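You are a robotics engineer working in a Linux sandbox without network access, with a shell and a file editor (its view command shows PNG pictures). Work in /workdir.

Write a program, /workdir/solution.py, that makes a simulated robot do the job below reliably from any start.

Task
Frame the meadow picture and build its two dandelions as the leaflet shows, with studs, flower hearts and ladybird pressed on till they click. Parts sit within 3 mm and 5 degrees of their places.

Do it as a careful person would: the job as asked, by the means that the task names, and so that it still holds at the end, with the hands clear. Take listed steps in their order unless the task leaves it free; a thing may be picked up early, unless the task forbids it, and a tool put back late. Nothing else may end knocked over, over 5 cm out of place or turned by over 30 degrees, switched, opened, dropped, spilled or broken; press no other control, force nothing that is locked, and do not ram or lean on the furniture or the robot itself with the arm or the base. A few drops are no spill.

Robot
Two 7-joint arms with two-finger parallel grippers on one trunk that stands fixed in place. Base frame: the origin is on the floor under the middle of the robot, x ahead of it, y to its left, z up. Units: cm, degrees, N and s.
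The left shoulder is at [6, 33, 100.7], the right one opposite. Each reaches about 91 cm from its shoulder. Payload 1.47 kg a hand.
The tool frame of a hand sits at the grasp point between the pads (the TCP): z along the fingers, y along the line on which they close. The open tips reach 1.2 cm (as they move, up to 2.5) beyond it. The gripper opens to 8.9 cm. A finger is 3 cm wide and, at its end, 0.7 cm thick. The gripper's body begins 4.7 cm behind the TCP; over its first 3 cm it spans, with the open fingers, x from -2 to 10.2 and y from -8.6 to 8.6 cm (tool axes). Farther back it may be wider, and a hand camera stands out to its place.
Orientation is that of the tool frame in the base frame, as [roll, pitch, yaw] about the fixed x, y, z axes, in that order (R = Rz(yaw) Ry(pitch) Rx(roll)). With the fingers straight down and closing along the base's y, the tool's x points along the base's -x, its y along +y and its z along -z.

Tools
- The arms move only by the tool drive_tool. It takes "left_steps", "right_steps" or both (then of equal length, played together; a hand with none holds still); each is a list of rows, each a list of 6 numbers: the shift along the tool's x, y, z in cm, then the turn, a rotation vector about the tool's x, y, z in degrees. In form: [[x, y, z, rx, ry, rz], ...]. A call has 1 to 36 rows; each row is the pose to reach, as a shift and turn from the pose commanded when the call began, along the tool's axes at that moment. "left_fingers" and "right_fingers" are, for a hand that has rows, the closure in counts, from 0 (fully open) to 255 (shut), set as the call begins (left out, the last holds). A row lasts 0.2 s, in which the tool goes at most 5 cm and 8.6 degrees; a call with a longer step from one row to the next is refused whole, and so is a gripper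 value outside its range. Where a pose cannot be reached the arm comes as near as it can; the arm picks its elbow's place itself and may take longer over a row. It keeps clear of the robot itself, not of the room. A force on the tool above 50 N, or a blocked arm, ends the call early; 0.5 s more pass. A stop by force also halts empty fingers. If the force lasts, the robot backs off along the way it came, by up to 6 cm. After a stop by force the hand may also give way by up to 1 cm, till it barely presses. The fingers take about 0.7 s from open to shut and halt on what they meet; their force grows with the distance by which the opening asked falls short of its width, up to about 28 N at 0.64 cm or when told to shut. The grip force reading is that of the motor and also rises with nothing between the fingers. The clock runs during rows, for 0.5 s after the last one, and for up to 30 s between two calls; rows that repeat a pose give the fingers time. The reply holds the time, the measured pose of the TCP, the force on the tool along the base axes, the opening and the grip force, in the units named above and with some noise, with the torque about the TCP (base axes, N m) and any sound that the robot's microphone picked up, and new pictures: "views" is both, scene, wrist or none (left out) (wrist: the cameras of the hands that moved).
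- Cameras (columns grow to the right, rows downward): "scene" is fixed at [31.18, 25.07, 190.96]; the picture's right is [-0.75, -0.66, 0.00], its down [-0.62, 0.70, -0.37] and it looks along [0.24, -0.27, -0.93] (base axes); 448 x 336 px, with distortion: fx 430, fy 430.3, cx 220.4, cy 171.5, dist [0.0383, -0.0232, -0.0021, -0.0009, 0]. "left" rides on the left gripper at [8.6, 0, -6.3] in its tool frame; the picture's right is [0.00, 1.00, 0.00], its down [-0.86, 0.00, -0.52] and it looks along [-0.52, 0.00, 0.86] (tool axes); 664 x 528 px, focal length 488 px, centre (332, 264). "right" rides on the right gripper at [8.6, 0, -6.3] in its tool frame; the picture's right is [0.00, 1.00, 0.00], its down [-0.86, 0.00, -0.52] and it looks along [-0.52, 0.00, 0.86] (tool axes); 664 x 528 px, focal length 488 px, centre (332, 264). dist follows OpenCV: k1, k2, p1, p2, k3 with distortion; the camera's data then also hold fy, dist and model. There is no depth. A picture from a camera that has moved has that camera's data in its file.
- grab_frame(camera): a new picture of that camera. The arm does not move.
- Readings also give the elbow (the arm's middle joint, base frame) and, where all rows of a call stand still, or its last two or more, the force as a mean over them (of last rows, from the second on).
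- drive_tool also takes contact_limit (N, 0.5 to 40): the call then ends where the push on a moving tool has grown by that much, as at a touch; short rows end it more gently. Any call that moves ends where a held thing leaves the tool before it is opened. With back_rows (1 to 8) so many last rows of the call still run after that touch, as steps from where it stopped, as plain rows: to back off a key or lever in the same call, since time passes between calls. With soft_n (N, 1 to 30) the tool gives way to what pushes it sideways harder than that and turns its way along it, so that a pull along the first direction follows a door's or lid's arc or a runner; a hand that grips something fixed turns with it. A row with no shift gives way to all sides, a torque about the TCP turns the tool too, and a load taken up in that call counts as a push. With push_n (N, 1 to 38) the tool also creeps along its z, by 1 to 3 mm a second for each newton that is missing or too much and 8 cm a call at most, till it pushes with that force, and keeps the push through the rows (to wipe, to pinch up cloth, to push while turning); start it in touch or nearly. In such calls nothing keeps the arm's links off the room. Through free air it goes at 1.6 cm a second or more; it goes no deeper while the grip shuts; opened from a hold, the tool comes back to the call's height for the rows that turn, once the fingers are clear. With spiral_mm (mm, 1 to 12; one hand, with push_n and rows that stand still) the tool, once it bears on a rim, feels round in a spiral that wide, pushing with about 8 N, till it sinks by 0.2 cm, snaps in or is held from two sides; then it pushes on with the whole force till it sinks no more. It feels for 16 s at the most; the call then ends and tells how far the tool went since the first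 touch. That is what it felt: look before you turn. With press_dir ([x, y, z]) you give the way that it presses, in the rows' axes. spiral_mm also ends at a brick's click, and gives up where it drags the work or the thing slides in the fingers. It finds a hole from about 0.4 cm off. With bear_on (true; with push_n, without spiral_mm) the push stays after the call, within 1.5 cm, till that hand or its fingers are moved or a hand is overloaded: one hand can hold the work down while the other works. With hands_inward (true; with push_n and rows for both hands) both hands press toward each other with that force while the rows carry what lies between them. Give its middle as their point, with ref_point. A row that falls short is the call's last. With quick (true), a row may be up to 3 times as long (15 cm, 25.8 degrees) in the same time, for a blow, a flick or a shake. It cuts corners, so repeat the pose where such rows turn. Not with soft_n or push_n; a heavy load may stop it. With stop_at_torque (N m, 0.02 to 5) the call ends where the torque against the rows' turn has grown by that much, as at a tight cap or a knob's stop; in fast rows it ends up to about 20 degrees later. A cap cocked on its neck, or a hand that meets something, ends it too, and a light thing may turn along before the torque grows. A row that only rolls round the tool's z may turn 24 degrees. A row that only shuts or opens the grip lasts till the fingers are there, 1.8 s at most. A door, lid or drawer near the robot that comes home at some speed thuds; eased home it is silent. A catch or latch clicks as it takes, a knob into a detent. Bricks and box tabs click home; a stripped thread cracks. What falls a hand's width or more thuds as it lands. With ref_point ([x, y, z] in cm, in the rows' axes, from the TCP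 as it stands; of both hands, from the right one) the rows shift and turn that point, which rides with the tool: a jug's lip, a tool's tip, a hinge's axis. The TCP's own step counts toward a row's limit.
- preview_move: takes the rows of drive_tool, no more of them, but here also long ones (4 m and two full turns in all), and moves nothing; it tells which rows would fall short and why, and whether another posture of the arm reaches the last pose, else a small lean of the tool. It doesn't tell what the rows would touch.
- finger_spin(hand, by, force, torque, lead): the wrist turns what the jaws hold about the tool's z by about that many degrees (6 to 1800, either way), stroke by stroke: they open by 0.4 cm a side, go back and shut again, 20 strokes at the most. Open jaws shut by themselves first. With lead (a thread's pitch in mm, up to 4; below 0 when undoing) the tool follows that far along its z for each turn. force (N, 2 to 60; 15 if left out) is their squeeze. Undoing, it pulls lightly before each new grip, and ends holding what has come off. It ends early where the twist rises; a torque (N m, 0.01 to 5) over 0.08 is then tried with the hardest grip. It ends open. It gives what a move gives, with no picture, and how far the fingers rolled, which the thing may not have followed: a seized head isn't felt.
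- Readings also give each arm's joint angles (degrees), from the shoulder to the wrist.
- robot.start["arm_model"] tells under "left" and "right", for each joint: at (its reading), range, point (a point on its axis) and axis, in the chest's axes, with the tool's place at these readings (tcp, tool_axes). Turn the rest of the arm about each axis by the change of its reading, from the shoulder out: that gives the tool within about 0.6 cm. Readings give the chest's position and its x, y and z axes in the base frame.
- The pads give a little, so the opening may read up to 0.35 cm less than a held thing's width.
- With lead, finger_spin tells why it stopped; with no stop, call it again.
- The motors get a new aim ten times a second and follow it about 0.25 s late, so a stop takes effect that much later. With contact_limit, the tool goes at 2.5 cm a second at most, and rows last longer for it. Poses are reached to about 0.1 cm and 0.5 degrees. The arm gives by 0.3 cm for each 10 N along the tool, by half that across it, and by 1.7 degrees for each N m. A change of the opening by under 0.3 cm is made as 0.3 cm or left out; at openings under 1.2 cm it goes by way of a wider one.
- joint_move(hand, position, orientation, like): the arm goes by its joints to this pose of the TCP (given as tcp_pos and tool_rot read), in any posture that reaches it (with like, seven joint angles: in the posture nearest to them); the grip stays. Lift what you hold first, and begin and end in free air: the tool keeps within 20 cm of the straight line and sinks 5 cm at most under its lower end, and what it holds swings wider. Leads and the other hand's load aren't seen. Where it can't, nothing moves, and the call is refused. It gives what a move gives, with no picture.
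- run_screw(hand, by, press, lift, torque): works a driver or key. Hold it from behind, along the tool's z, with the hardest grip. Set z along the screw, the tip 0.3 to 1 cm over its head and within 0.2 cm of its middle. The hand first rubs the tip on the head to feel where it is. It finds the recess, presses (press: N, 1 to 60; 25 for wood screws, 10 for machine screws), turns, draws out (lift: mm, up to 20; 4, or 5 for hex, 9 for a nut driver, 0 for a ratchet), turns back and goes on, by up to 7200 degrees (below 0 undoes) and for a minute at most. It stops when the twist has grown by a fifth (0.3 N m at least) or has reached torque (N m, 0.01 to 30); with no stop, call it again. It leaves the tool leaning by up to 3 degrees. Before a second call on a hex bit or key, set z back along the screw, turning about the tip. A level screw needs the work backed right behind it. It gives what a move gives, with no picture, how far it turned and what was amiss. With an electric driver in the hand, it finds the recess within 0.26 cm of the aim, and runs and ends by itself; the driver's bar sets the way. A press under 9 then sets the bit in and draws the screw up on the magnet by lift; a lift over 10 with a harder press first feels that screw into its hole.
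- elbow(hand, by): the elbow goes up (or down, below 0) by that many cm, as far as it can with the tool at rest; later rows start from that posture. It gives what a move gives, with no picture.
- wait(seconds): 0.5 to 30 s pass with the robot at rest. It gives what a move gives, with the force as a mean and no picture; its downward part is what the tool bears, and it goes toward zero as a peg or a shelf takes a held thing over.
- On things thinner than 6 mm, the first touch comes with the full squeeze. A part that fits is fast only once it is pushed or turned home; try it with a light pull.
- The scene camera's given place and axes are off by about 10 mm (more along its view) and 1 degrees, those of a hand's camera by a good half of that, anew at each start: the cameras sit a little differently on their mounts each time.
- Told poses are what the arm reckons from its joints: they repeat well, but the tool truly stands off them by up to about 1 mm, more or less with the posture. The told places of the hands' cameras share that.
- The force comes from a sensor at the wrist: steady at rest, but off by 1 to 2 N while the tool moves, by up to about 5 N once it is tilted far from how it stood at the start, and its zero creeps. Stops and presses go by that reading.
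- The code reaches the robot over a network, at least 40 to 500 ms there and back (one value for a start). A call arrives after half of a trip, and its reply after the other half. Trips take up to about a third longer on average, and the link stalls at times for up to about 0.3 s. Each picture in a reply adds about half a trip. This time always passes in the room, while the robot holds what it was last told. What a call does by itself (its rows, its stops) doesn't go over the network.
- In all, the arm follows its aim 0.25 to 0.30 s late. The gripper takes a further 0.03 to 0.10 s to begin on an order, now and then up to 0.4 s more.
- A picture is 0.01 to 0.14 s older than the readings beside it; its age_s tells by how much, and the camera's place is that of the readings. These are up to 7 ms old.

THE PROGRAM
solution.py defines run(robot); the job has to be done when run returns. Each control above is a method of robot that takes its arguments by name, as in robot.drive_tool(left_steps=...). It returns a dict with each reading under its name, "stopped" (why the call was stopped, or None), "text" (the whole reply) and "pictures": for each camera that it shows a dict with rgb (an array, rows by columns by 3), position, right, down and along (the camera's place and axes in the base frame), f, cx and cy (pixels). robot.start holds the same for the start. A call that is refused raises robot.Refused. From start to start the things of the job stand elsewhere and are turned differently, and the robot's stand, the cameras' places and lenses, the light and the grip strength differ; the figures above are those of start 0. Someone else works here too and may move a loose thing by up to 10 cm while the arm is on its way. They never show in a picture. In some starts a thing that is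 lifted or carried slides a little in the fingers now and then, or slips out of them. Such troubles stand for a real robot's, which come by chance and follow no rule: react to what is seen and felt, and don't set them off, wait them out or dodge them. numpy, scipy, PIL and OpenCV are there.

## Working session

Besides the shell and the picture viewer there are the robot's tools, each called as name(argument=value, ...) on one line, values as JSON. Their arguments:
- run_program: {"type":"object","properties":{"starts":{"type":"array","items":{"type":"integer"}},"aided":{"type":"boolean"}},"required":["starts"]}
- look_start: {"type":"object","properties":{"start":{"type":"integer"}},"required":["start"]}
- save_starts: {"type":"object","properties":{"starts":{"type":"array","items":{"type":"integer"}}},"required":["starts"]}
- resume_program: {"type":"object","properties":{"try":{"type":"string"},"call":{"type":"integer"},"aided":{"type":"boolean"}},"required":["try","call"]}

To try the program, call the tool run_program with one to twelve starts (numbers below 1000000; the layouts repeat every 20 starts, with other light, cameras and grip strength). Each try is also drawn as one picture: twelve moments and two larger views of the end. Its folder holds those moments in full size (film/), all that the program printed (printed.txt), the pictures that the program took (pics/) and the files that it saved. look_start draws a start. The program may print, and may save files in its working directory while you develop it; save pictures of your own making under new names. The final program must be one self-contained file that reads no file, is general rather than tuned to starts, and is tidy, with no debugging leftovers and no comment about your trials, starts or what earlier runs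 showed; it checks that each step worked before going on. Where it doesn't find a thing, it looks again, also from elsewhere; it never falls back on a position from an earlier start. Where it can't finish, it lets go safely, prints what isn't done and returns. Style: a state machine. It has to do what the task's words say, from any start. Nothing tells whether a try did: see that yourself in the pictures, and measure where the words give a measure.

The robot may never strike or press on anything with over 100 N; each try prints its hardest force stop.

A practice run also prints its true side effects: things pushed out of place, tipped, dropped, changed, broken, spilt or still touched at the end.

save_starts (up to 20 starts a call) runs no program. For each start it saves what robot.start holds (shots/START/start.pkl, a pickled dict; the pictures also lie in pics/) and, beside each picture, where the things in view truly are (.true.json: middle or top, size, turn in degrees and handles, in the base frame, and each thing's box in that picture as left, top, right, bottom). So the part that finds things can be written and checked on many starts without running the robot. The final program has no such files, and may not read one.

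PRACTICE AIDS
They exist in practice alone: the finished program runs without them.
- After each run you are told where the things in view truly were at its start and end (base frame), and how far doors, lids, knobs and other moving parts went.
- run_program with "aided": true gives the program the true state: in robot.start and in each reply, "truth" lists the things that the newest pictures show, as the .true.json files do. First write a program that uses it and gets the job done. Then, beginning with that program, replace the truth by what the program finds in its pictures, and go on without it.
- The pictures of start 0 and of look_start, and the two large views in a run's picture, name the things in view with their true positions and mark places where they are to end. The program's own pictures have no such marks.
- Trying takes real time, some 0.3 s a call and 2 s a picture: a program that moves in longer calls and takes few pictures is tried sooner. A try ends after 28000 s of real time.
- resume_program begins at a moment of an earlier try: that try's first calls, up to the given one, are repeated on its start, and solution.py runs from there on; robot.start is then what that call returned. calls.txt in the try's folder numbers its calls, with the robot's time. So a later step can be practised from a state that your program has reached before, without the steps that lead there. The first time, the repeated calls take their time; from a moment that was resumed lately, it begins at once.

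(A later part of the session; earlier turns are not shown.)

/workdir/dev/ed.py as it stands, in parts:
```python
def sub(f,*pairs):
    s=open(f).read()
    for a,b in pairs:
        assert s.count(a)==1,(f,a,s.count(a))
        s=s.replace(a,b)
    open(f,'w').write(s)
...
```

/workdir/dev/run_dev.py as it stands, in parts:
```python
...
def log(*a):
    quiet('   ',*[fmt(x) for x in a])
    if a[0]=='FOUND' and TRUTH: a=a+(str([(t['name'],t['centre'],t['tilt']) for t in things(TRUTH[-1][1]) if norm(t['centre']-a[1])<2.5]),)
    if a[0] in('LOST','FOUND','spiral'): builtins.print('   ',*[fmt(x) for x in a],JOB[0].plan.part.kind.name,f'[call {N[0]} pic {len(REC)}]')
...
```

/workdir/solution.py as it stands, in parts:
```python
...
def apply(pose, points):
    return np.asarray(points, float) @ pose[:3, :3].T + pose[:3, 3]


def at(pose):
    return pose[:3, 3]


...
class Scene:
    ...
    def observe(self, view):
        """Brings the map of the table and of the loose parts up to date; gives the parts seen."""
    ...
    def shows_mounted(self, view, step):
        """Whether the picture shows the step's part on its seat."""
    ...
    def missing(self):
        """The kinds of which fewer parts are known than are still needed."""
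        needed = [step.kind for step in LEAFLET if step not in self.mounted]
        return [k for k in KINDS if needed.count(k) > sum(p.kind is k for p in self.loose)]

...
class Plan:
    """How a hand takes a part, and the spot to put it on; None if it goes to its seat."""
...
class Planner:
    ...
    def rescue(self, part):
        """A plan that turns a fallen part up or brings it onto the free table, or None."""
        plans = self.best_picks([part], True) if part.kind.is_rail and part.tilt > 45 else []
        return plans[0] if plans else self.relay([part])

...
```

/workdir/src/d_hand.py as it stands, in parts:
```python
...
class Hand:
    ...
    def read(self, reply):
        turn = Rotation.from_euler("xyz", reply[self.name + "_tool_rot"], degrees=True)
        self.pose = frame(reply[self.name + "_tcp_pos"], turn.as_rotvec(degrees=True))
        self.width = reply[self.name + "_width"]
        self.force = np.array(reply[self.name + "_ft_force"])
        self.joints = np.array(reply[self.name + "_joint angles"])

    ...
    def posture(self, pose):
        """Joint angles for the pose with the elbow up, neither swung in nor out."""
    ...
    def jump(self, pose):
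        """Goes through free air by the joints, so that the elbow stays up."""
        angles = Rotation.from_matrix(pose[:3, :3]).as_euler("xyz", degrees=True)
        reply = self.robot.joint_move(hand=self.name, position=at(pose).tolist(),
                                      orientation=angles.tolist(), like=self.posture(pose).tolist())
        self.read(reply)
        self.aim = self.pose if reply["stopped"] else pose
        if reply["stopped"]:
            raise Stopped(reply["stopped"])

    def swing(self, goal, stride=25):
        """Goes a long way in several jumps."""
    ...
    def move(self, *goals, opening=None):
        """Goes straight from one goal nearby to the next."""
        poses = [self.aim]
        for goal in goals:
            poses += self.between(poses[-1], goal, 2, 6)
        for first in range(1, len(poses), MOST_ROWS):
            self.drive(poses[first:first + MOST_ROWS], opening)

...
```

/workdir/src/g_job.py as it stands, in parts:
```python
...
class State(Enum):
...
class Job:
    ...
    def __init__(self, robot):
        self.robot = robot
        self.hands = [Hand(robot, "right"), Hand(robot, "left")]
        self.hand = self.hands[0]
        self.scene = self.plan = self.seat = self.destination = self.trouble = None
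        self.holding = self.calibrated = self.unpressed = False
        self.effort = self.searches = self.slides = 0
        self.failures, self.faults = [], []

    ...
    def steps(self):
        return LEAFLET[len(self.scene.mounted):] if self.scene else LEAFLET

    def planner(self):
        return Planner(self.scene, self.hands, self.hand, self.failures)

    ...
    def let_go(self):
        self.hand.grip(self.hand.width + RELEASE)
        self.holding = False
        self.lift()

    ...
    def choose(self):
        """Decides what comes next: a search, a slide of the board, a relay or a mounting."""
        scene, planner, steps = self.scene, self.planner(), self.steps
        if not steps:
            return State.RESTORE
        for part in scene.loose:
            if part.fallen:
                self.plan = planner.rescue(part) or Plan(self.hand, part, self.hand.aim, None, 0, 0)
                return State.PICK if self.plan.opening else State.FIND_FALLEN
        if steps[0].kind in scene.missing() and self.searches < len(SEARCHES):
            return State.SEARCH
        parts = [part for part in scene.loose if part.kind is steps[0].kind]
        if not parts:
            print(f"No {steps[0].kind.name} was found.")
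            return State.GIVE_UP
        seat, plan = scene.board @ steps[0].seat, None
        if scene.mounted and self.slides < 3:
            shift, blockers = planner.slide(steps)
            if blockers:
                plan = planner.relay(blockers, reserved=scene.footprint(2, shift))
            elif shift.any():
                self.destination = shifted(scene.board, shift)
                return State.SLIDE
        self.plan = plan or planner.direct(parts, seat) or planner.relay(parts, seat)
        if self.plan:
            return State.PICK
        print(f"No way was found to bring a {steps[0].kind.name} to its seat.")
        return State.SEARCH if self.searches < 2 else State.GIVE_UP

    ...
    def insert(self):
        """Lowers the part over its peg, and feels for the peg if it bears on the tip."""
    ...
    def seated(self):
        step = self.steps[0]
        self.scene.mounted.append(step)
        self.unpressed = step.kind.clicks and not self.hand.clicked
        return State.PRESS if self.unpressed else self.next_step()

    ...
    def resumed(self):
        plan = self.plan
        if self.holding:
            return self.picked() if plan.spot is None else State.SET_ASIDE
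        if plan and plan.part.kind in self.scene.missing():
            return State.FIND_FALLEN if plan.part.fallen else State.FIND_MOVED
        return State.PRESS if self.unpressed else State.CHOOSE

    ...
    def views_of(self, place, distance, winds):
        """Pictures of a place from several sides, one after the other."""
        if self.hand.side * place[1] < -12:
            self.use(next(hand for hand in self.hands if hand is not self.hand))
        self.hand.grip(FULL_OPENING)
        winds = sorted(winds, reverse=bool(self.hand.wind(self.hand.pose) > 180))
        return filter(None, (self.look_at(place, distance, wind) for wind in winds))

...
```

```bash
cd /workdir && sed -n 331,600p src/g_job.py; cat src/h_dev.py; cat dev/run_dev.py; cat dev/mk.sh dev/res.sh dev/slip.py dev/t33.py dev/mp.py
```

```text
        seat = scene.locate_seat(view, step, kind.shape.cover(held, 0.1))
        debug(view, [(kind.shape, held), (scene.assembly, seat @ inv(step.seat))], kind.shape.cover(held, -0.01))
        turn = wrap(yaw_of(seat) - yaw_of(held), kind.period) if kind.period else 0
        if abs(turn) > 20 or norm(lean_of(held)) > 10:
            return State.ALIGN
        self.seat = flat(at(seat), yaw_of(held) + turn)
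        if kind.is_rail:
            hole = min(apply(self.seat, kind.holes), key=lambda h: norm(h - at(view.pose)))
            self.seat = twisted(self.seat, np.r_[0, 0, 0, Z * (0, 0, 0.5, -0.5)[plan.tries - 1]], hole)
        return State.INSERT

    def gaps(self):
        """How far each hole of the held part stands above its place."""
        kind = self.plan.part.kind
        if kind.shape.solids:
            self.measure_grip(self.hand.look())
        return (apply(self.hand.pose @ self.plan.grip, kind.holes) - apply(self.seat, kind.holes))[:, 2]

    def insert(self):
        """Lowers the part over its peg, and feels for the peg if it bears on the tip."""
        plan, hand, step = self.plan, self.hand, self.steps[0]
        seated = self.seat @ inv(plan.grip)
        above = shifted(seated, Z * (step.depth + 0.8))
        hand.move(placed(above, np.r_[at(above)[:2], at(hand.aim)[2]]), above)
        hand.clicked = False
        hand.feel(shifted(seated, Z * -0.4), 5, 0.15)
        log("touch", at(hand.pose) - at(seated))
        gaps = self.gaps()
        log("insert", gaps, step.depth, hand.clicked)
        if gaps.min() > 0.42 and not hand.clicked:
            hand.spiral()
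            gaps = self.gaps()
            log("spiral", gaps, at(hand.pose) - at(seated))
        if not hand.clicked and (gaps.min() > 0.5 or gaps.max() > 0.5 + 0.3 * step.depth):
            raise Trouble(f"the {step.kind.name} did not go onto its peg")
        plan.put, plan.part.pose = hand.aim, self.seat
        self.let_go()
        return State.CHECK

    def check(self):
        """Looks whether the part sits on its seat; a click is proof enough."""
        scene, hand, step = self.scene, self.hand, self.steps[0]
        view = None
        if step.kind.is_rail:
            view = self.look_at(at(self.seat), 32, hand.wind(hand.pose))
        sits = scene.shows_mounted(view or hand.look(), step)
        if not sits and not hand.clicked and not self.plan.retaken:
            return State.RETAKE
        return self.seated()

    def seated(self):
        step = self.steps[0]
        self.scene.mounted.append(step)
        self.unpressed = step.kind.clicks and not self.hand.clicked
        return State.PRESS if self.unpressed else self.next_step()

    def retake(self):
        """Grips again a part that does not seem to sit well on its seat."""
        plan = self.plan
        plan.retaken = True
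        self.travel(plan.put @ frame(-STAND_OFF * Z))
        self.hand.take(plan.part, plan.put)
        self.holding = True
        return State.ALIGN

    def press(self):
        """Presses the cap home with the tips of the shut fingers."""
        scene, plan, hand, step = self.scene, self.plan, self.plan.hand, self.scene.mounted[-1]
        plan.presses += 1
        if plan.presses > 1 or plan.part.fallen:
            self.use(hand)
            self.travel(plan.put @ frame(-STAND_OFF * Z))
            scene.locate_board(hand.look())
        top = apply(scene.board @ step.seat, Z * step.kind.height)
        touch = placed(plan.put, top - plan.put[:3, 2] * tip_reach(0))
        hand.move(placed(touch, np.r_[at(touch)[:2], at(hand.aim)[2] + 0.5]), opening=0)
        hand.move(shifted(touch, Z * 1.2))
        for force in (20, 28, 36):
            hand.feel(shifted(touch, Z * -3), force, 0.15)
            log("press", force, hand.clicked, at(hand.pose) - at(touch))
            hand.move(shifted(touch, Z * 1.2))
            if hand.clicked:
                break
        if not hand.clicked and plan.presses < 2:
            return State.PRESS
        if not hand.clicked:
            self.faults.append(f"{step} did not click")
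        self.unpressed = False
        return self.next_step()

    # ---- the board

    def slide(self):
        """Draws the board over the table by its near rail, which the pegs hold."""
        scene, handle = self.scene, Part(LONG_RAIL, self.scene.board @ LEAFLET[0].seat)
        self.slides += 1
        way = self.destination @ inv(scene.board)
        plans = (next((plan for plan in self.planner().picks(handle, hand, False)
                       if hand.spare(way @ plan.pick) > 0.5 and plan.pick[2, 2] < -0.999), None)
                 for hand in self.hands)
        plan = min(filter(None, plans), key=lambda plan: plan.cost, default=None)
        if plan is None:
            raise Trouble("no hand can slide the board")
        hand, grip = plan.hand, inv(plan.pick) @ scene.board
        self.use(hand)
        hand.grip(plan.opening)
        self.travel(stand_off(LONG_RAIL, plan.pick))
        scene.locate_board(hand.look())
        hand.take(handle, scene.board @ inv(grip))
        try:
            hand.feel(scene.on_table(self.destination) @ inv(grip), 12, 0.5)
        finally:
            scene.board = scene.on_table(hand.pose @ grip)
        self.let_go()
        scene.locate_board(hand.look())
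        log("slid", at(scene.board) - at(self.destination), yaw_of(scene.board) - yaw_of(self.destination))
        return State.CHOOSE

    def restore(self):
        """Puts the board back where it stood, and takes the hand away to where it sees the picture."""
        scene = self.scene
        if norm((at(scene.board) - at(scene.home))[:2]) > 0.6 and self.slides < 3:
            self.destination = scene.home
            return State.SLIDE
        if self.look_at(at(scene.board), 42, self.hand.mirrored(300)) is None:
            self.travel(self.hand.parking)
        print("Not done: " + ", ".join(self.faults) if self.faults else "The picture is finished.")
        return State.DONE

    # ---- when things go wrong

    def recover(self):
        """Gets the hand clear, and goes on according to what it holds."""
        plan, hand = self.plan, self.hand
        if not self.calibrated:
            return State.FIND_BOARD
        if plan:
            self.failures.append((plan.hand, plan.hand.wind(plan.pick)))
        if self.holding:
            plan.part.pose = placed(plan.part.pose, at(hand.pose @ plan.grip))
            plan.part.fallen |= not hand.holds(plan.part)
        if self.holding and hand.holds(plan.part):
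            self.lift()
        else:
            self.let_go()
        return State.REFIND_BOARD if isinstance(self.trouble, BoardMoved) else self.resumed()

    def resumed(self):
        plan = self.plan
        if self.holding:
            return self.picked() if plan.spot is None else State.SET_ASIDE
        if plan and plan.part.kind in self.scene.missing():
            return State.FIND_FALLEN if plan.part.fallen else State.FIND_MOVED
        return State.PRESS if self.unpressed else State.CHOOSE

    def set_aside(self):
        """Finds a new spot for the held part, so that it can be taken anew."""
        plan, planner = self.plan, self.planner()
        spots = (spot for spot in planner.spots(plan.part)
                 if plan.spot is None or norm(at(spot) - at(plan.spot)) > 4)
        plan.spot = next((spot for spot in spots if planner.put(plan, spot)), None)
        return State.GIVE_UP if plan.spot is None else State.RELAY

    def views_of(self, place, distance, winds):
        """Pictures of a place from several sides, one after the other."""
        if self.hand.side * place[1] < -12:
            self.use(next(hand for hand in self.hands if hand is not self.hand))
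        self.hand.grip(FULL_OPENING)
        winds = sorted(winds, reverse=bool(self.hand.wind(self.hand.pose) > 180))
        return filter(None, (self.look_at(place, distance, wind) for wind in winds))

    def find_moved(self):
        """Looks round the place from which a part was moved."""
        scene, part = self.scene, self.plan.part
        for view in self.views_of(at(part.pose), part.kind.length + 30, (90, 180, 270)):
            scene.observe(view)
            if part.kind not in scene.missing():
                return State.CHOOSE
        return State.FIND_FALLEN

    def find_fallen(self):
        """Looks for a part that has slipped out, first from afar, then closely how it lies."""
        scene, lost, step = self.scene, self.plan.part, self.steps[0]
        log("LOST", at(lost.pose))
        scene.loose = [part for part in scene.loose if part is not lost]
        places = [at(scene.on_table(lost.pose))] + [at(scene.home) + (-5, y, 0) for y in (0, 25, -25, 45)]
        for distance, place in zip((lost.kind.length + 30, 48, 48, 48, 48), places):
            views = list(self.views_of(place, distance, (100, 260)))
            part = views and spot_fallen(views, lost.kind, scene, place, 0.6 * distance)
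            if part:
                turn = 15 * (self.effort % 3 - 1)
                views = list(self.views_of(apply(part.pose, lost.kind.middle), lost.kind.length + 19,
                                           (60 + turn, 180 + turn, 300 + turn)))
                part = views and measure_fallen(views, part, scene)
            if part and (norm(at(part.pose) - apply(scene.board, at(step.seat))) > 0.6 or part.tilt > 15):
                log("FOUND", apply(part.pose, part.kind.middle), part.tilt, part.fallen)
                scene.loose.append(part)
                return State.CHOOSE
            if self.plan.put is not None and any(scene.shows_mounted(view, step) for view in views):
                return self.seated()
            if part:
                scene.loose.append(part)
                return State.CHOOSE
        return State.SEARCH

    def refind_board(self):
        """Looks for the board from afar; someone may have moved it."""
        scene, hand = self.scene, self.hand
        for wind in (330, 240, 150, 60):
            view = self.look_at(at(scene.board), 50, hand.mirrored(wind))
            load = self.plan.part.kind.shape.cover(hand.pose @ self.plan.grip, 0.2) if self.holding else []
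            board = view and spot_board(view, scene.assembly, [scene.table], load)
            if board is not None:
                moved = scene.on_table(board) @ inv(scene.board)
                if norm(at(moved @ scene.board) - at(scene.board)) > 1.5:
                    scene.home = shifted(scene.home, at(moved @ scene.board) - at(scene.board))
                scene.board = moved @ scene.board
                scene.locate_board(view, load)
                return self.resumed()
        return State.GIVE_UP

    def give_up(self):
        """Sets down what is held, takes the hand away and tells what is not done."""
        with suppress(Trouble, ValueError, self.robot.Refused):
            if self.holding and self.set_aside() is State.RELAY:
                self.relay()
        with suppress(Trouble, ValueError, self.robot.Refused):
            if self.holding:
                self.hand.feel(shifted(self.hand.aim, Z * -15), 2.5)
            if self.scene:
                self.let_go()
                self.travel(self.hand.parking)
        unpressed = [f"{self.scene.mounted[-1]} did not click"] if self.unpressed else []
        print("Not done:", ", ".join(self.faults + unpressed + [str(step) for step in self.steps]))
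        return State.DONE


def log(*a): pass
def debug(*a): pass


import pickle,time,sys,traceback
T0=time.time(); REC=[]; N=[0]; JOB=[None]
def fmt(a):
    if isinstance(a,str) or a is None or isinstance(a,(bool,np.bool_)): return str(a)
    return str(np.round(np.asarray(a,float),2).tolist())
import builtins
LOG=open('log.txt','w',buffering=1)
def quiet(*a,**k): builtins.print(*a,file=LOG)
def print(*a,**k): builtins.print(*a,f'[call {N[0]} pic {len(REC)}]'); quiet(*a)
def log(*a):
    quiet('   ',*[fmt(x) for x in a])
    if a[0]=='FOUND' and TRUTH: a=a+(str([(t['name'],t['centre'],t['tilt']) for t in things(TRUTH[-1][1]) if norm(t['centre']-a[1])<2.5]),)
    if a[0] in('LOST','FOUND','spiral'): builtins.print('   ',*[fmt(x) for x in a],JOB[0].plan.part.kind.name,f'[call {N[0]} pic {len(REC)}]')
def debug(view,items,cover=[]):
    im=(255*(view.rgb/255.)**.75).astype(np.uint8)
    for k,(shape,pose) in enumerate(items):
        p,n=view.contour(shape,pose,cover if k else [],900)
        for u in view.project(p)[::2]: cv2.circle(im,tuple(np.rint(u*16).astype(int)),6,(255,0,255),-1,cv2.LINE_AA,4)
    cv2.imwrite(f'dbg_{len(REC)-1:03d}.jpg',im[...,::-1])
class Spy:
    def __init__(s,r): s.r=r; s.start=r.start; s.Refused=r.Refused; s.t=0
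    def __getattr__(s,n):
        def f(**k):
            try: rep=getattr(s.r,n)(**k)
            except s.Refused:
                if n=='joint_move': h=[h for h in JOB[0].hands if h.name==k['hand']][0]; print('refused',h.name,fmt(at(h.pose)),fmt(h.pose[:3,2]),h.joints.round(),'->',fmt(k['position']),np.round(k['like']))
                raise
            N[0]+=1; s.t=rep.get('t',s.t)
            st=rep.get('stopped')
            if rep.get('truth') and rep.get('pictures'): TRUTH.append((len(REC),rep['truth']))
            extra=[x for x in rep if not x.startswith(('left_','right_','chest')) and x not in ('stopped','text','t','pictures','truth','stops so far','taken') and not x.startswith(('stopped','hardest')) and 'joints allow' not in x and x!='heard' or (x=='heard' and rep[x]!='snap')]
            if (st and 'as was asked' not in st) or extra: (quiet if 'spiral_mm' in k else print)('    #',N[0],n,str(st)[:160],[(x,rep[x]) for x in extra])
            return rep
        return f
_look=Hand.look
def look(s):
    v=_look(s); j=JOB[0]; sc=j.scene
    REC.append(dict(hand=s.name,mount=s.mount,err=s.camera_error,rgb=cv2.imencode('.png',v.rgb,[cv2.IMWRITE_PNG_COMPRESSION,1])[1],told=v.told,width=v.width,f=v.focal,state=j.now,board=sc and sc.board,mounted=sc and len(sc.mounted),colour=s.table_colour,grip=j.plan.grip if j.holding else None,kind=j.plan.part.kind.name if j.plan else None,loose=sc and [(p.kind.name,p.pose) for p in sc.loose]))
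    return v
Hand.look=look
def save(job):
    sc=job.scene
    d=dict(hands=[(h.camera_error,h.table_colour,h.aim,h.mount,h.table) for h in job.hands],hand=job.hands.index(job.hand),board=sc.board,home=sc.home,ground=np.packbits(sc.ground),loose=[(p.kind.name,p.pose) for p in sc.loose],mounted=len(sc.mounted))
    pickle.dump(d,open(f'ck_{N[0]}.pkl','wb'))
def restore(job,blob):
    d=pickle.loads(blob); K={k.name:k for k in KINDS}
    for h,(e,c,a,m,t) in zip(job.hands,d['hands']): h.camera_error,h.table_colour,h.aim,h.mount,h.table,h.doubt=e,c,a,m,t,0
    job.hand=job.hands[d['hand']]; sc=job.scene=Scene(d['home']); sc.board=d['board']; sc.ground=np.unpackbits(d['ground']).reshape(FINE.shape)>0
    sc.loose=[Part(K[n],p,Counter({K[n]:1})) for n,p in d['loose']]; sc.mounted=LEAFLET[:d['mounted']]
    job.calibrated=True; job.find_board=lambda: State.CHOOSE
RESUME=None
TRUTH=[]
def things(t): return t['things'] if isinstance(t,dict) else t
def verdict(robot,job):
    T=[]
    try:
        if job.holding or job.steps: print('VERDICT FAIL unfinished'); return
        for p,d in (((-3.6,-7,2),16),((0,0,0),42)):
            job.look_at(apply(job.scene.board,p),d,job.hand.mirrored(300)); T+=things(TRUTH[-1][1])
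    except Exception as e: print('verdict look',e)
    b=[t for t in T if t['name']=='meadow picture']
    c=[t['centre'][:2] for t in T if t['name']=='corner stud']; c=np.unique(c,axis=0)
    if len(c)!=4: print('VERDICT studs?',c); return
    c=c[np.argsort(c[:,1])]; yaw=bearing(c[2:].mean(0)-c[:2].mean(0))-90
    b=[dict(centre=np.r_[c.mean(0),0],yaw=yaw-90)]
    B=flat((*b[0]['centre'][:2],74),yaw); bad=[]; o=99
    for st in LEAFLET:
        want=apply(B@st.seat,Z*st.kind.height/2); t=min(T,key=lambda t:norm(t['centre']-want)); d=t['centre']-want
        if t.get('tilt',0)>4 or norm(d[:2])>.3 or abs(d[2])>.11 or abs(max(t['size'][:2])-st.kind.length)>.15: bad.append((str(st),t['name'],d.round(2).tolist()))
        if st.kind is LADYBIRD: o=wrap(t['yaw']-b[0]['yaw'])
    b0=next((t for _,tt in [(0,robot.start['truth'])]+TRUTH for t in things(tt) if t['name']=='meadow picture'),dict(centre=b[0]['centre'],yaw=b[0]['yaw']))
    print('VERDICT','OK' if not bad and abs(o)<5 else 'FAIL',bad[:4],'ladybird %.1f'%o,'board moved',(np.array(b[0]['centre'])-b0['centre'])[:2].round(1).tolist(),'%.1f'%(b[0]['yaw']-b0['yaw']))
def run(robot):
    spy=Spy(robot)
    if RESUME:
        spy.start=dict(pickle.loads(RESUME[2]),**{k:v for k,v in robot.start.items() if k!='pictures'}); N[0]=RESUME[0]
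    job=JOB[0]=Job(spy)
    if RESUME: restore(job,RESUME[1])
    else: pickle.dump({'arm_model':robot.start['arm_model'],'pictures':{n:{k:v for k,v in p.items() if k!='rgb'} for n,p in robot.start['pictures'].items()}},open('start.pkl','wb'))
    for st in State:
        name=st.name.lower()
        if hasattr(job,name):
            def wrapd(f=getattr(job,name),name=name):
                job.now=name; p=job.plan
                if name=='choose': save(job)
                if name=='pick': quiet(f"PICK {p.part.kind.name} {at(p.part.pose)[:2].round(1)} {p.hand.name} wind {p.hand.wind(p.pick):.0f} lean {norm(lean_of(p.pick@FINGERS_DOWN)):.0f} cost {p.cost:.1f} spot {None if p.spot is None else at(p.spot)[:2]} | call {N[0]} pic {len(REC)} t {spy.t:.0f} real {time.time()-T0:.0f}")
                elif name not in('choose','check','align','insert','press'): (print if name in('search','set_aside','retake','refind_board','hand_over') else quiet)(name.upper(),f'| call {N[0]} pic {len(REC)} t {spy.t:.0f}',fmt(at(job.destination)-at(job.scene.board)) if name=='slide' else [k.name for k in job.scene.missing()] if name=='search' else '')
                return f()
            setattr(job,name,wrapd)
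    try: job.run()
    except Exception: print(traceback.format_exc())
    if 'truth' in robot.start: verdict(robot,job)
    print('END calls',N[0],'pics',len(REC),'t',spy.t,'real',round(time.time()-T0),'MB',__import__('resource').getrusage(0).ru_maxrss//1024)
    pickle.dump(dict(truth=TRUTH,views=REC,ground=job.scene and job.scene.ground),open('rec.pkl','wb'))
#!/bin/bash
cd /workdir
cat src/[a-y]_*.py > dev/lib.py
if [ -n "$1" ]; then cat dev/lib.py "$1" > solution.py; fi
python3 -m py_compile solution.py
#!/bin/bash
# res.sh TRY CALL : solution.py that resumes from that checkpoint
cd /workdir; dev/mk.sh dev/run_dev.py
python3 - "$1" "$2" <<'P' >> solution.py
import sys,glob
t,c=sys.argv[1:]; st=t.split('_')[1]
print('RESUME=',(int(c),open(f'runs/{t}/ck_{c}.pkl','rb').read(),open(sorted(glob.glob(f'runs/*_{st}/start.pkl'))[0],'rb').read()))
P

_rng=np.random.default_rng(SEED); _done=set(); _swing=Hand.swing
def swing(hand,goal,stride=25):
    job=JOB[0]
    if job.holding and job.now=='align' and job.steps[0] not in _done and WANT(job.steps[0].kind):
        _done.add(job.steps[0]); ps=hand.between(hand.aim,goal,1,5); p=ps[int(len(ps)*_rng.uniform(*SPAN))]
        _swing(hand,p,stride)
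        if not job.plan.part.kind.is_rail:
            hand.move(shifted(hand.aim,Z*2),twisted(hand.aim,np.r_[0,0,2,flat((0,0,0),hand.outward(at(p))+_rng.uniform(-50,50))[:3,1]*-_rng.uniform(*LEAN)],at(hand.aim)))
        else: hand.move(twisted(hand.aim,np.r_[0,0,4,(hand.aim@job.plan.grip)[:3,0]*_rng.uniform(-1,1)*LEAN[1]],at(hand.aim)))
        hand.grip(hand.width+2.5); raise Stopped('test drop of '+job.plan.part.kind.name)
    _swing(hand,goal,stride)
Hand.swing=swing
from mp import *
job=ck('030_start14',623); sc=job.scene
old=sc.loose[-1]
for kind in (STUD,GREY_RING,CALYX):
  for tilt,yaw in ((180,0),(135,0),(90,0),(90,90),(90,180),(90,270),(28,40)):
    pose=flat((44,-13,0),yaw)@frame(turn=X*tilt); pose=shifted(pose,Z*(sc.table-apply(pose,kind.shape.points)[:,2].min()))
    part=sc.loose[-1]=Part(kind,pose,fallen=True); t=time.time(); pl=job.planner(); p=pl.rescue(part)
    if not p: print(kind.name,tilt,yaw,'none'); continue
    put=pl.put(p,p.spot)[1]; held=put@inv(p.pick)@pose
    print(kind.name,tilt,yaw,p.hand.name,'cost %.1f pick lean %.0f wind %.0f put lean %.0f end tilt %.0f drop %.2f'%(p.cost,norm(lean_of(p.pick@FINGERS_DOWN)),p.hand.wind(p.pick),norm(lean_of(put@FINGERS_DOWN)),norm(lean_of(held)),apply(held,kind.shape.points)[:,2].min()-sc.table),at(p.spot)[:2],'%.1fs'%(time.time()-t))
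# mp.py RUN [CALL]: map at a checkpoint
from ld import *
class FR:
    def __init__(s,run):
        s.start=dict(load('shots/0/start.pkl')); s.start.update({k:v for k,v in load(run+'/start.pkl').items() if k!='pictures'})
def ck(run,call=None):
    run=glob.glob(f'runs/{run}')[0]
    f=f'{run}/ck_{call}.pkl' if call else max(glob.glob(run+'/ck_*.pkl'),key=lambda f:int(f.split('_')[-1][:-4]))
    d=load(f); rb=FR(run); job=Job(rb)
    for h,(e,c,a,m,t) in zip(job.hands,d['hands']): h.camera_error,h.table_colour,h.aim,h.mount,h.table,h.doubt=e,c,a,m,t,0; h.pose=a
    job.hand=job.hands[d['hand']]; sc=job.scene=Scene(d['home']); sc.board=d['board']; sc.ground=np.unpackbits(d['ground']).reshape(FINE.shape)>0
    sc.loose=[Part(K[n],p) for n,p in d['loose']]; sc.mounted=LEAFLET[:d['mounted']]
    return job
def picture(sc):
    low,tall=sc.terrain(); im=np.zeros(FINE.shape+(3,),np.uint8)
    im[...,0]=np.clip((tall-sc.table)*9,0,255); im[...,1]=sc.ground*120; im[...,2]=(low>sc.table+1)*160
    im[sc.footprint()]=(200,160,100)
    for p in sc.loose: im[p.footprint()]=255
    im=np.ascontiguousarray(im[::-1,::-1])
    for p in sc.loose: c=np.array(FINE.shape)-FINE.cells(at(p.pose)); cv2.putText(im,p.kind.name[:8],(int(c[1]),int(c[0])),0,.35,(255,255,0))
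    return im[...,::-1]
if __name__=='__main__':
    ims=[picture(ck(*a.split(':')).scene) for a in sys.argv[1:]]
    while len(ims)%2: ims.append(ims[0]*0)
    cv2.imwrite('v/s1.png',np.vstack([np.hstack(ims[i:i+2]) for i in range(0,len(ims),2)]))
```

```bash
cd /workdir && dev/mk.sh dev/run_dev.py && sed -i "s/ck('030_start14',623)/ck('030_start14')/" dev/t33.py && cat dev/ld.py dev/ed.py && PYTHONPATH=dev python3 dev/t33.py
```

```text
import sys; sys.path.insert(0,'/workdir/dev'); import os; os.chdir("/workdir")
from lib import *; import pickle,time,glob,json
from m import sheet,load
np.set_printoptions(suppress=True,linewidth=200)
class FH:
    def __init__(s,r): s.mount=r['mount']; s.camera_error=r['err'].copy(); s.doubt=0; s.width=8.9
def mkview(h,d):
    h.width=d['width']; T=d['told']; h.pose=T@inv(h.mount)
    return View(h,dict(rgb=d['rgb'],f=d['f'],cx=332,cy=264,position=at(T),right=T[:3,0],down=T[:3,1],along=T[:3,2]))
def loadrec(path):
    rec=load(path); out={}
    for n in ('right','left'):
        h=FH(rec[n]); h.name=n; out[n]=(h,[mkview(h,d) for d in rec[n]['views']],rec[n]['board'])
    return out
def draw(v,items,scale=1,gamma=0.8,cover=[]):
    im=(255*(v.rgb/255.)**gamma).astype(np.uint8)
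    if scale!=1: im=cv2.resize(im,None,fx=scale,fy=scale,interpolation=cv2.INTER_CUBIC)
    for shape,pose in items:
        p,n=v.contour(shape,pose,cover,900)
        for u in (v.project(p)+.5)*scale-.5: cv2.circle(im,tuple(np.rint(u*16).astype(int)),8,(255,0,255),-1,cv2.LINE_AA,4)
    return im

def scatter(rows,out='v/s1.png'):
    im=np.full((900,1800,3),230,np.uint8)
    f=[lambda a,b,l:(int(100+(a+.2)*380),int(150-b*280)),lambda a,b,l:(int(1000+(a+.2)*380),int(350-l*330))]
    for k in (0,1):
        for a in np.arange(-.25,1.9,.25): p=f[k](a,0,0); cv2.line(im,(p[0],0),(p[0],900),(190,190,190)); cv2.putText(im,'%.2f'%a,(p[0],890),0,.4,(0,0,0))
        for y in np.arange(-2.5,1.1,.25): p=f[k](-.4,y,y); cv2.line(im,(k*900,p[1]),(k*900+900,p[1]),(190,190,190)); cv2.putText(im,'%.2f'%y,(k*900,p[1]),0,.4,(0,0,0))
        for n,a,b,l,c in rows:
            p=f[k](a,b,l); cv2.circle(im,p,7,tuple(int(x) for x in c),-1); cv2.putText(im,n,(p[0]-4,p[1]+4),0,.4,(0,0,0) if sum(c)>250 else (255,255,255))
    cv2.imwrite(out,im[...,::-1])

K={k.name:k for k in KINDS}
def recs(run):
    R=load(sorted(glob.glob(f'runs/{run}/rec.pkl') or glob.glob(f'runs/{run}*/rec.pkl'))[0])['views']
    for r in R:
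        if r['rgb'].ndim<3: r['rgb']=cv2.imdecode(r['rgb'],1)
    return R
def setup(r):
    h=FH(r); h.table_colour=r['colour']; h.name=r['hand']; v=mkview(h,r)
    S=Scene(r['board']); S.mounted=LEAFLET[:r['mounted']]; S.loose=[Part(K[n],p) for n,p in r['loose']]
    return v,S
def sub(f,*pairs):
    s=open(f).read()
    for a,b in pairs:
        assert s.count(a)==1,(f,a,s.count(a))
        s=s.replace(a,b)
    open(f,'w').write(s)
def between(f,a,b,new):
    s=open(f).read(); i=s.index(a); j=s.index(b,i+1) if b else len(s)
    open(f,'w').write(s[:i]+new+s[j:])Traceback (most recent call last):
  File "/workdir/dev/t33.py", line 1, in <module>
    from mp import *
  File "/workdir/dev/mp.py", line 2, in <module>
    from ld import *
  File "/workdir/dev/ld.py", line 2, in <module>
    from lib import *; import pickle,time,glob,json
    ^^^^^^^^^^^^^^^^^
  File "/workdir/dev/lib.py", line 14, in <module>
    import cv2
ModuleNotFoundError: No module named 'cv2'
```

```bash
cd /workdir && echo $PYTHONPATH; python3 dev/t33.py
```

```text
  File "/workdir/dev/t33.py", line 2, in <module>
    job=ck('030_start14'); sc=job.scene
  File "/workdir/dev/mp.py", line 9, in ck
    d=load(f); rb=FR(run); job=Job(rb)
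                  ~~^^^^^
  File "/workdir/dev/mp.py", line 5, in __init__
    s.start=dict(load('shots/0/start.pkl')); s.start.update({k:v for k,v in load(run+'/start.pkl').items() if k!='pictures'})
                                                                            ~~~~^^^^^^^^^^^^^^^^^^
  File "/workdir/dev/m.py", line 2, in load
    def load(f): return pickle.load(open(f,'rb'))
                                    ~~~~^^^^^^^^
FileNotFoundError: [Errno 2] No such file or directory: 'runs/030_start14/start.pkl'
```

```bash
cd /workdir && sed -i "s|load(run+'/start.pkl')|load(sorted(glob.glob('runs/*_'+run.split('_')[-1]+'/start.pkl'))[0])|" dev/mp.py && python3 dev/t33.py
```

```text
stud 180 0 right cost 7.3 pick lean 22 wind 49 put lean 70 end tilt 88 drop 0.16 [ 44. -13.] 3.3s
stud 135 0 right cost 3.8 pick lean 14 wind 64 put lean 70 end tilt 51 drop 0.00 [ 44. -13.] 0.9s
stud 90 0 right cost 2.0 pick lean 14 wind 65 put lean 70 end tilt 6 drop 0.16 [ 44. -13.] 1.6s
stud 90 90 right cost 1.9 pick lean 14 wind 153 put lean 70 end tilt 6 drop 0.16 [ 44. -13.] 1.6s
stud 90 180 right cost 2.0 pick lean 14 wind 240 put lean 70 end tilt 6 drop 0.16 [ 44. -13.] 1.7s
stud 90 270 right cost 2.1 pick lean 22 wind 331 put lean 58 end tilt 10 drop 0.02 [ 44. -13.] 1.7s
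stud 28 40 right cost 0.6 pick lean 14 wind 104 put lean 14 end tilt 0 drop -0.00 [ 44. -13.] 1.4s
grey small ring 180 0 right cost 6.9 pick lean 22 wind 48 put lean 70 end tilt 88 drop -0.00 [ 44. -13.] 3.1s
grey small ring 135 0 right cost 3.0 pick lean 30 wind 49 put lean 70 end tilt 37 drop -0.00 [ 44. -13.] 0.9s
grey small ring 90 0 right cost 1.7 pick lean 30 wind 49 put lean 45 end tilt 21 drop 0.00 [44. -3.] 0.9s
grey small ring 90 90 right cost 1.7 pick lean 14 wind 153 put lean 58 end tilt 18 drop 0.03 [ 44. -13.] 0.9s
grey small ring 90 180 right cost 1.7 pick lean 14 wind 240 put lean 58 end tilt 18 drop 0.03 [ 44. -13.] 0.9s
grey small ring 90 270 right cost 1.7 pick lean 30 wind 315 put lean 45 end tilt 21 drop 0.00 [44. -3.] 0.9s
grey small ring 28 40 right cost 0.9 pick lean 14 wind 104 put lean 14 end tilt 0 drop 0.00 [ 44. -13.] 1.4s
calyx 180 0 right cost 5.6 pick lean 30 wind 47 put lean 70 end tilt 80 drop 0.00 [42.  1.] 3.0s
calyx 135 0 right cost 3.0 pick lean 30 wind 49 put lean 70 end tilt 37 drop 0.00 [42.  1.] 0.9s
calyx 90 0 right cost 1.5 pick lean 30 wind 49 put lean 58 end tilt 15 drop 0.00 [42.  1.] 0.9s
calyx 90 90 right cost 1.5 pick lean 14 wind 153 put lean 70 end tilt 6 drop 0.20 [42.  1.] 0.9s
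calyx 90 180 left cost 1.5 pick lean 30 wind 319 put lean 45 end tilt 15 drop 0.00 [42.  1.] 0.9s
calyx 90 270 right cost 1.4 pick lean 22 wind 331 put lean 58 end tilt 10 drop 0.05 [42.  1.] 0.9s
calyx 28 40 right cost 0.6 pick lean 14 wind 119 put lean 14 end tilt 7 drop 0.05 [42.  1.] 1.4s
```

```bash
cd /workdir && ls runs/030_start14 | head -30; sed -n 625,645p runs/030_start14/calls.txt | cut -c1-400; tail -50 runs/030_start14/log.txt | cut -c1-250 | head -30
```

```text
calls.txt
ck_177.pkl
ck_201.pkl
ck_238.pkl
ck_275.pkl
ck_309.pkl
ck_339.pkl
ck_369.pkl
ck_399.pkl
ck_436.pkl
ck_473.pkl
ck_510.pkl
ck_547.pkl
ck_584.pkl
ck_621.pkl
film
film.png
log.txt
pics
printed.txt
rec.pkl
solution.py
625 1519.4 s joint_move
626 1521.8 s drive_tool
627 1523.6 s joint_move
628 1525.3 s joint_move
629 1527.2 s joint_move
630 1530.8 s joint_move
631 1532.1 s drive_tool
632 1533.4 s drive_tool
633 1536.1 s drive_tool
634 1538.1 s drive_tool
635 1540.0 s drive_tool
636 1541.5 s drive_tool
637 1543.3 s drive_tool
638 1545.0 s drive_tool
639 1546.7 s drive_tool
640 1552.6 s drive_tool
641 1554.3 s drive_tool
642 1556.0 s drive_tool
643 1559.6 s joint_move
644 1561.6 s joint_move
645 1563.3 s joint_move
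FIND_FALLEN | call 529 pic 52 t 1316 
    LOST [44.02, -12.98, 74.02]
    fallen 0.79 [43.49, -12.21, 75.21] 51.19
    fallen 0.65 [43.3, -12.4, 74.96] 94.09
    way [[158.0, 0.92, 180.0], [20.0, 0.55, 123.0], [20.0, 0.55, 126.0], [19.0, 0.55, 134.0]]
    FOUND [43.43, -12.27, 74.82] 179.68 True
PICK stud [ 43.4 -12.3] left wind 180 lean 45 cost 8.0 spot [ 44. -13.] | call 547 pic 57 t 1351 real 322
    width 1.83
RELAY | call 560 pic 57 t 1378 
FIND_FALLEN | call 566 pic 57 t 1395 
    LOST [43.97, -13.07, 74.02]
    fallen 0.79 [43.49, -12.22, 75.21] 50.33
    fallen 0.64 [43.36, -12.26, 74.97] 110.71
    way [[133.0, 0.86, 180.0], [55.0, 0.64, 119.0], [34.0, 0.6, 128.0], [27.0, 0.57, 126.0]]
    FOUND [43.42, -12.24, 74.83] 179.62 True
PICK stud [ 43.4 -12.2] left wind 179 lean 45 cost 8.0 spot [ 44. -13.] | call 584 pic 62 t 1429 real 351
    width 1.88
RELAY | call 597 pic 62 t 1456 
FIND_FALLEN | call 603 pic 62 t 1473 
    LOST [44.02, -13.03, 74.02]
    fallen 0.79 [43.49, -12.2, 75.22] 51.2
    fallen 0.64 [43.31, -12.35, 74.95] 95.57
    way [[152.0, 0.91, 179.0], [35.0, 0.59, 123.0], [19.0, 0.56, 96.0], [18.0, 0.56, 87.0]]
    FOUND [43.44, -12.23, 74.82] 179.39 True
PICK stud [ 43.4 -12.2] left wind 190 lean 45 cost 8.0 spot [ 44. -13.] | call 621 pic 67 t 1509 real 381
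    width 1.83
RELAY | call 634 pic 67 t 1538 
RELAY: it found no way there; nothing moved
RECOVER | call 636 pic 67 t 1540 
SET_ASIDE | call 637 pic 67 t 1542 
```

```bash
cd /workdir && cat > /tmp/e1.py <<'E'
import sys; sys.path.insert(0,'dev')
from ed import *
sub('src/d_hand.py',
('''        reply = self.robot.joint_move(hand=self.name, position=at(pose).tolist(),
                                      orientation=angles.tolist(), like=self.posture(pose).tolist())
        self.read(reply)
''','''        try:
            reply = self.robot.joint_move(hand=self.name, position=at(pose).tolist(),
                                          orientation=angles.tolist(), like=self.posture(pose).tolist())
        except self.robot.Refused:
            self.move(pose)
            return
        self.read(reply)
'''),
('''"""Goes through free air by the joints, so that the elbow stays up."""''','''"""Goes through free air by the joints, so that the elbow stays up; else straight."""'''))
sub('src/g_job.py',
('''        self.scene = self.plan = self.seat = self.destination = self.trouble = None
''','''        self.scene = self.plan = self.seat = self.destination = self.lost = self.trouble = None
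'''),
('''        for part in scene.loose:
            if part.fallen:
                self.plan = planner.rescue(part) or Plan(self.hand, part, self.hand.aim, None, 0, 0)
                return State.PICK if self.plan.opening else State.FIND_FALLEN
''','''        self.lost = next((part for part in scene.loose if part.fallen), None)
        if self.lost:
            self.plan = planner.rescue(self.lost)
            return State.PICK if self.plan else State.FIND_FALLEN
'''),
('''        self.let_go()
        return State.FIND_FALLEN if plan.part.fallen else State.CHOOSE
''','''        self.let_go()
        return self.resumed()
'''),
('''        if plan and plan.part.kind in self.scene.missing():
            return State.FIND_FALLEN if plan.part.fallen else State.FIND_MOVED
''','''        if plan and plan.part not in self.scene.loose and plan.part.kind in self.scene.missing():
            self.lost = plan.part
            return State.FIND_FALLEN if plan.part.fallen else State.FIND_MOVED
'''),
('''        scene, part = self.scene, self.plan.part
        for view in self.views_of(at(part.pose), part.kind.length + 30, (90, 180, 270)):
            scene.observe(view)
            if part.kind not in scene.missing():
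''','''        scene, lost = self.scene, self.lost
        for view in self.views_of(at(lost.pose), lost.kind.length + 30, (90, 180, 270)):
            scene.observe(view)
            if lost.kind not in scene.missing():
'''),
('''        scene, lost, step = self.scene, self.plan.part, self.steps[0]
''','''        scene, lost, step = self.scene, self.lost, self.steps[0]
'''),
('''            if part and (norm(at(part.pose) - apply(scene.board, at(step.seat))) > 0.6 or part.tilt > 15):
                log("FOUND", apply(part.pose, part.kind.middle), part.tilt, part.fallen)
                scene.loose.append(part)
                return State.CHOOSE
            if self.plan.put is not None and any(scene.shows_mounted(view, step) for view in views):
                return self.seated()
            if part:
                scene.loose.append(part)
                return State.CHOOSE
''','''            astray = part and (part.tilt > 15 or norm(at(part.pose) - at(scene.board @ step.seat)) > 0.6)
            aligned = self.plan and self.plan.put is not None
            if aligned and not astray and any(scene.shows_mounted(view, step) for view in views):
                return self.seated()
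            if part:
                log("FOUND", apply(part.pose, part.kind.middle), part.tilt, part.fallen)
                scene.loose.append(part)
                return State.CHOOSE
'''))
sub('dev/run_dev.py',("JOB[0].plan.part.kind.name,f'[call","(JOB[0].plan.part if a[0]=='spiral' else JOB[0].lost).kind.name,f'[call"))
E
python3 /tmp/e1.py && dev/res.sh 023_start14 177 && echo "SEED=1; WANT=lambda k:True; SPAN=(.2,.99); LEAN=(15,45)" >> solution.py && cat dev/slip.py >> solution.py && python3 -m py_compile solution.py
```

```text
(no output)
```

resume_program(try="023_start14", call=177, aided=true)

```text
start 14: the program ran to its end; ended at 1927 s after 524 calls; force stops 0; side effects: none; picture: runs/031_start14/film.png
truly, at the start (base frame, cm): long frame rail middle [42.4, 3.6, 74.9], turned -92.0 degrees; short frame rail middle [61.5, -16.2, 74.9], turned -4.0 degrees; long frame rail middle [48.4, -0.7, 74.9], turned -89.0 degrees; short frame rail middle [60.4, -28.0, 74.9], turned 4.0 degrees; calyx middle [44.3, 27.5, 74.4], turned -14.0 degrees; wide petal ring middle [69.5, 24.6, 74.4], turned -120.0 degrees; small petal ring middle [85.5, 27.0, 74.4], turned -160.0 degrees; calyx middle [62.0, 38.5, 74.4], turned 49.0 degrees; wide petal ring middle [43.2, 38.6, 74.4], turned 132.0 degrees; small petal ring middle [77.1, 31.8, 74.4], turned 149.0 degrees; corner stud middle [37.5, -7.5, 74.7], turned -150.0 degrees; corner stud middle [39.7, -19.9, 74.7], turned 58.0 degrees; corner stud middle [42.1, -39.5, 74.7], turned 74.0 degrees; corner stud middle [41.2, -15.8, 74.7], turned 153.0 degrees; flower heart middle [60.1, 21.4, 74.7], turned 143.0 degrees; flower heart middle [35.6, 23.8, 74.7], turned 165.0 degrees
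truly, at the end (base frame, cm): long frame rail middle [70.5, 1.6, 76.1], turned -90.0 degrees; short frame rail middle [61.8, -10.2, 76.1], turned 0.0 degrees; long frame rail middle [53.1, 1.6, 76.1], turned -90.0 degrees; short frame rail middle [61.7, 13.3, 76.1], turned -180.0 degrees; calyx middle [44.3, 27.5, 74.4], turned -14.0 degrees; wide petal ring middle [69.5, 24.6, 74.4], turned -120.0 degrees; small petal ring middle [85.5, 27.0, 74.4], turned -160.0 degrees; calyx middle [62.0, 38.5, 74.4], turned 49.0 degrees; wide petal ring middle [43.2, 38.6, 74.4], turned 132.0 degrees; small petal ring middle [77.1, 31.8, 74.4], turned 149.0 degrees; corner stud middle [37.5, -7.5, 74.7], turned -150.0 degrees; corner stud middle [69.8, -13.2, 74.8], turned -95.0 degrees; corner stud middle [42.1, -39.5, 74.7], turned 74.0 degrees; corner stud middle [53.1, -10.2, 77.7], turned -153.0 degrees; flower heart middle [60.1, 21.4, 74.7], turned 143.0 degrees; flower heart middle [35.6, 23.8, 74.7], turned 165.0 degrees
call 552 pic 129]
    LOST [69.21, -13.22, 75.34] stud [call 552 pic 129]
    FOUND [69.71, -13.18, 74.86] 133.96 True [('corner stud', [69.8, -13.2, 74.8], 133)] stud [call 564 pic 134]
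    LOST [69.21, -13.23, 75.34] stud [call 564 pic 134]
    FOUND [69.71, -13.17, 74.89] 133.66 True [('corner stud', [69.8, -13.2, 74.8], 133)] stud [call 576 pic 139]
    LOST [69.2, -13.23, 75.37] stud [call 576 pic 139]
    FOUND [69.71, -13.17, 74.86] 134.07 True [('corner stud', [69.8, -13.2, 74.8], 133)] stud [call 588 pic 144]
    LOST [69.21, -13.22, 75.35] stud [call 588 pic 144]
    FOUND [69.71, -13.17, 74.88] 133.9 True [('corner stud', [69.8, -13.2, 74.8], 133)] stud [call 600 pic 149]
    LOST [69.21, -13.24, 75.37] stud [call 600 pic 149]
    FOUND [69.71, -13.17, 74.85] 134.11 True [('corner stud', [69.8, -13.2, 74.8], 133)] stud [call 612 pic 154]
    LOST [69.21, -13.22, 75.34] stud [call 612 pic 154]
    FOUND [69.72, -13.15, 74.86] 134.05 True [('corner stud', [69.8, -13.2, 74.8], 133)] stud [call 624 pic 159]
    LOST [69.22, -13.2, 75.35] stud [call 624 pic 159]
    FOUND [69.71, -13.17, 74.88] 133.47 True [('corner stud', [69.8, -13.2, 74.8], 133)] stud [call 636 pic 164]
    LOST [69.2, -13.22, 75.37] stud [call 636 pic 164]
    FOUND [69.71, -13.17, 74.86] 133.95 True [('corner stud', [69.8, -13.2, 74.8], 133)] stud [call 648 pic 169]
    LOST [69.21, -13.22, 75.35] stud [call 648 pic 169]
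    FOUND [69.72, -13.18, 74.86] 133.73 True [('corner stud', [69.8, -13.2, 74.8], 133)] stud [call 660 pic 174]
    LOST [69.22, -13.23, 75.34] stud [call 660 pic 174]
    FOUND [69.73, -13.17, 74.86] 134.13 True [('corner stud', [69.8, -13.2, 74.8], 133)] stud [call 672 pic 179]
    LOST [69.23, -13.22, 75.35] stud [call 672 pic 179]
    FOUND [69.73, -13.16, 74.9] 133.83 True [('corner stud', [69.8, -13.2, 74.8], 133)] stud [call 684 pic 184]
    LOST [69.22, -13.22, 75.39] stud [call 684 pic 184]
    FOUND [69.72, -13.16, 74.84] 133.28 True [('corner stud', [69.8, -13.2, 74.8], 133)] stud [call 696 pic 189]
Not done: stud (far right corner), stud (near left corner), stud (far left corner), calyx (left flower), calyx (right flower), yellow wide ring (left flower), white wide ring (right flower), orange small ring (left flower), grey small ring (right flower), yellow heart (left flower), brown heart (right flower), ladybird (meadow) [call 701 pic 189]
VERDICT FAIL unfinished [call 701 pic 189]
END calls 701 pics 189 t 1926.5 real 728 MB 487 [call 701 pic 189]
```

```bash
cd /workdir && grep -v '^    \(fallen\|way\|board\|pegs\)' runs/031_start14/log.txt | cut -c1-220 | head -70; python3 dev/mp.py 031_start14
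```

```text
FIND_BOARD | call 177 pic 0 t 0 
PICK stud [ 41.2 -15.8] right wind 199 lean 0 cost 1.9 spot None | call 177 pic 0 t 0 real 1
    width 1.83
    grip 0.96 [0.02, -0.01, 0.02] [-0.0, -0.15, -0.0]
    # 190 drive_tool None [('heard', 'thud')]
ALIGN: test drop of stud
RECOVER | call 190 pic 2 t 568 
FIND_FALLEN | call 192 pic 2 t 570 
    LOST [48.33, -11.95, 82.99]
    FOUND [47.18, -9.4, 74.82] 179.64 True
PICK stud [47.2 -9.4] right wind 312 lean 22 cost 6.9 spot [44. -9.] | call 204 pic 7 t 597 real 29
    width 1.88
RELAY | call 210 pic 7 t 616 
FIND_FALLEN | call 219 pic 7 t 639 
    LOST [43.96, -9.01, 74.02]
    FOUND [44.13, -8.98, 74.98] 90.64 True
PICK stud [43.6 -8.5] right wind 103 lean 14 cost 2.0 spot [44. -9.] | call 234 pic 12 t 670 real 57
    width 1.83
RELAY | call 240 pic 12 t 687 
FIND_FALLEN | call 249 pic 12 t 707 
    LOST [44.01, -9.03, 74.02]
    FOUND [44.01, -8.96, 74.72] 0.0 False
PICK stud [44. -9.] right wind 163 lean 0 cost 1.5 spot None | call 264 pic 17 t 738 real 85
    width 1.83
    grip 0.96 [0.02, -0.0, 0.02] [0.0, -0.2, 0.0]
    grip 0.83 [-0.0, -0.01, -0.01] [-0.0, -0.35, -0.0]
    touch [0.06, 0.02, 0.19]
    grip 0.78 [0.0, 0.0, -0.01] [-0.0, -0.65, -0.0]
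    insert [0.18] 0.85 False
    check stud (near right corner) 0.95 0.08 0.84
    press 20.0 True [0.1, -0.02, 0.02]
PICK stud [ 39.7 -19.9] right wind 174 lean 0 cost 4.2 spot None | call 284 pic 22 t 783 real 103
    width 1.88
    grip 0.91 [-0.01, -0.01, -0.02] [-0.0, -0.07, -0.0]
ALIGN: test drop of stud
RECOVER | call 298 pic 24 t 809 
FIND_FALLEN | call 300 pic 24 t 812 
    LOST [70.2, -11.26, 83.14]
    FOUND [69.71, -13.17, 74.87] 133.85 True
FIND_FALLEN | call 312 pic 29 t 839 
    LOST [69.21, -13.24, 75.36]
    FOUND [69.72, -13.17, 74.85] 133.54 True
FIND_FALLEN | call 324 pic 34 t 872 
    LOST [69.21, -13.23, 75.33]
    FOUND [69.72, -13.16, 74.86] 133.64 True
FIND_FALLEN | call 336 pic 39 t 905 
    LOST [69.21, -13.22, 75.35]
    FOUND [69.71, -13.17, 74.87] 133.68 True
FIND_FALLEN | call 348 pic 44 t 937 
    LOST [69.21, -13.22, 75.36]
    FOUND [69.71, -13.18, 74.86] 133.5 True
FIND_FALLEN | call 360 pic 49 t 970 
    LOST [69.2, -13.23, 75.34]
    FOUND [69.71, -13.17, 74.89] 133.66 True
FIND_FALLEN | call 372 pic 54 t 1003 
    LOST [69.21, -13.23, 75.37]
    FOUND [69.7, -13.15, 74.88] 133.8 True
FIND_FALLEN | call 384 pic 59 t 1036 
    LOST [69.19, -13.23, 75.37]
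    FOUND [69.71, -13.17, 74.86] 133.84 True
FIND_FALLEN | call 396 pic 64 t 1068 
    LOST [69.21, -13.22, 75.35]
    FOUND [69.71, -13.17, 74.86] 133.66 True
FIND_FALLEN | call 408 pic 69 t 1101 
    LOST [69.21, -13.23, 75.35]
    FOUND [69.71, -13.17, 74.86] 133.92 True
FIND_FALLEN | call 420 pic 74 t 1133 
    LOST [69.21, -13.22, 75.35]
    FOUND [69.72, -13.17, 74.88] 133.99 True
FIND_FALLEN | call 432 pic 79 t 1167 
```

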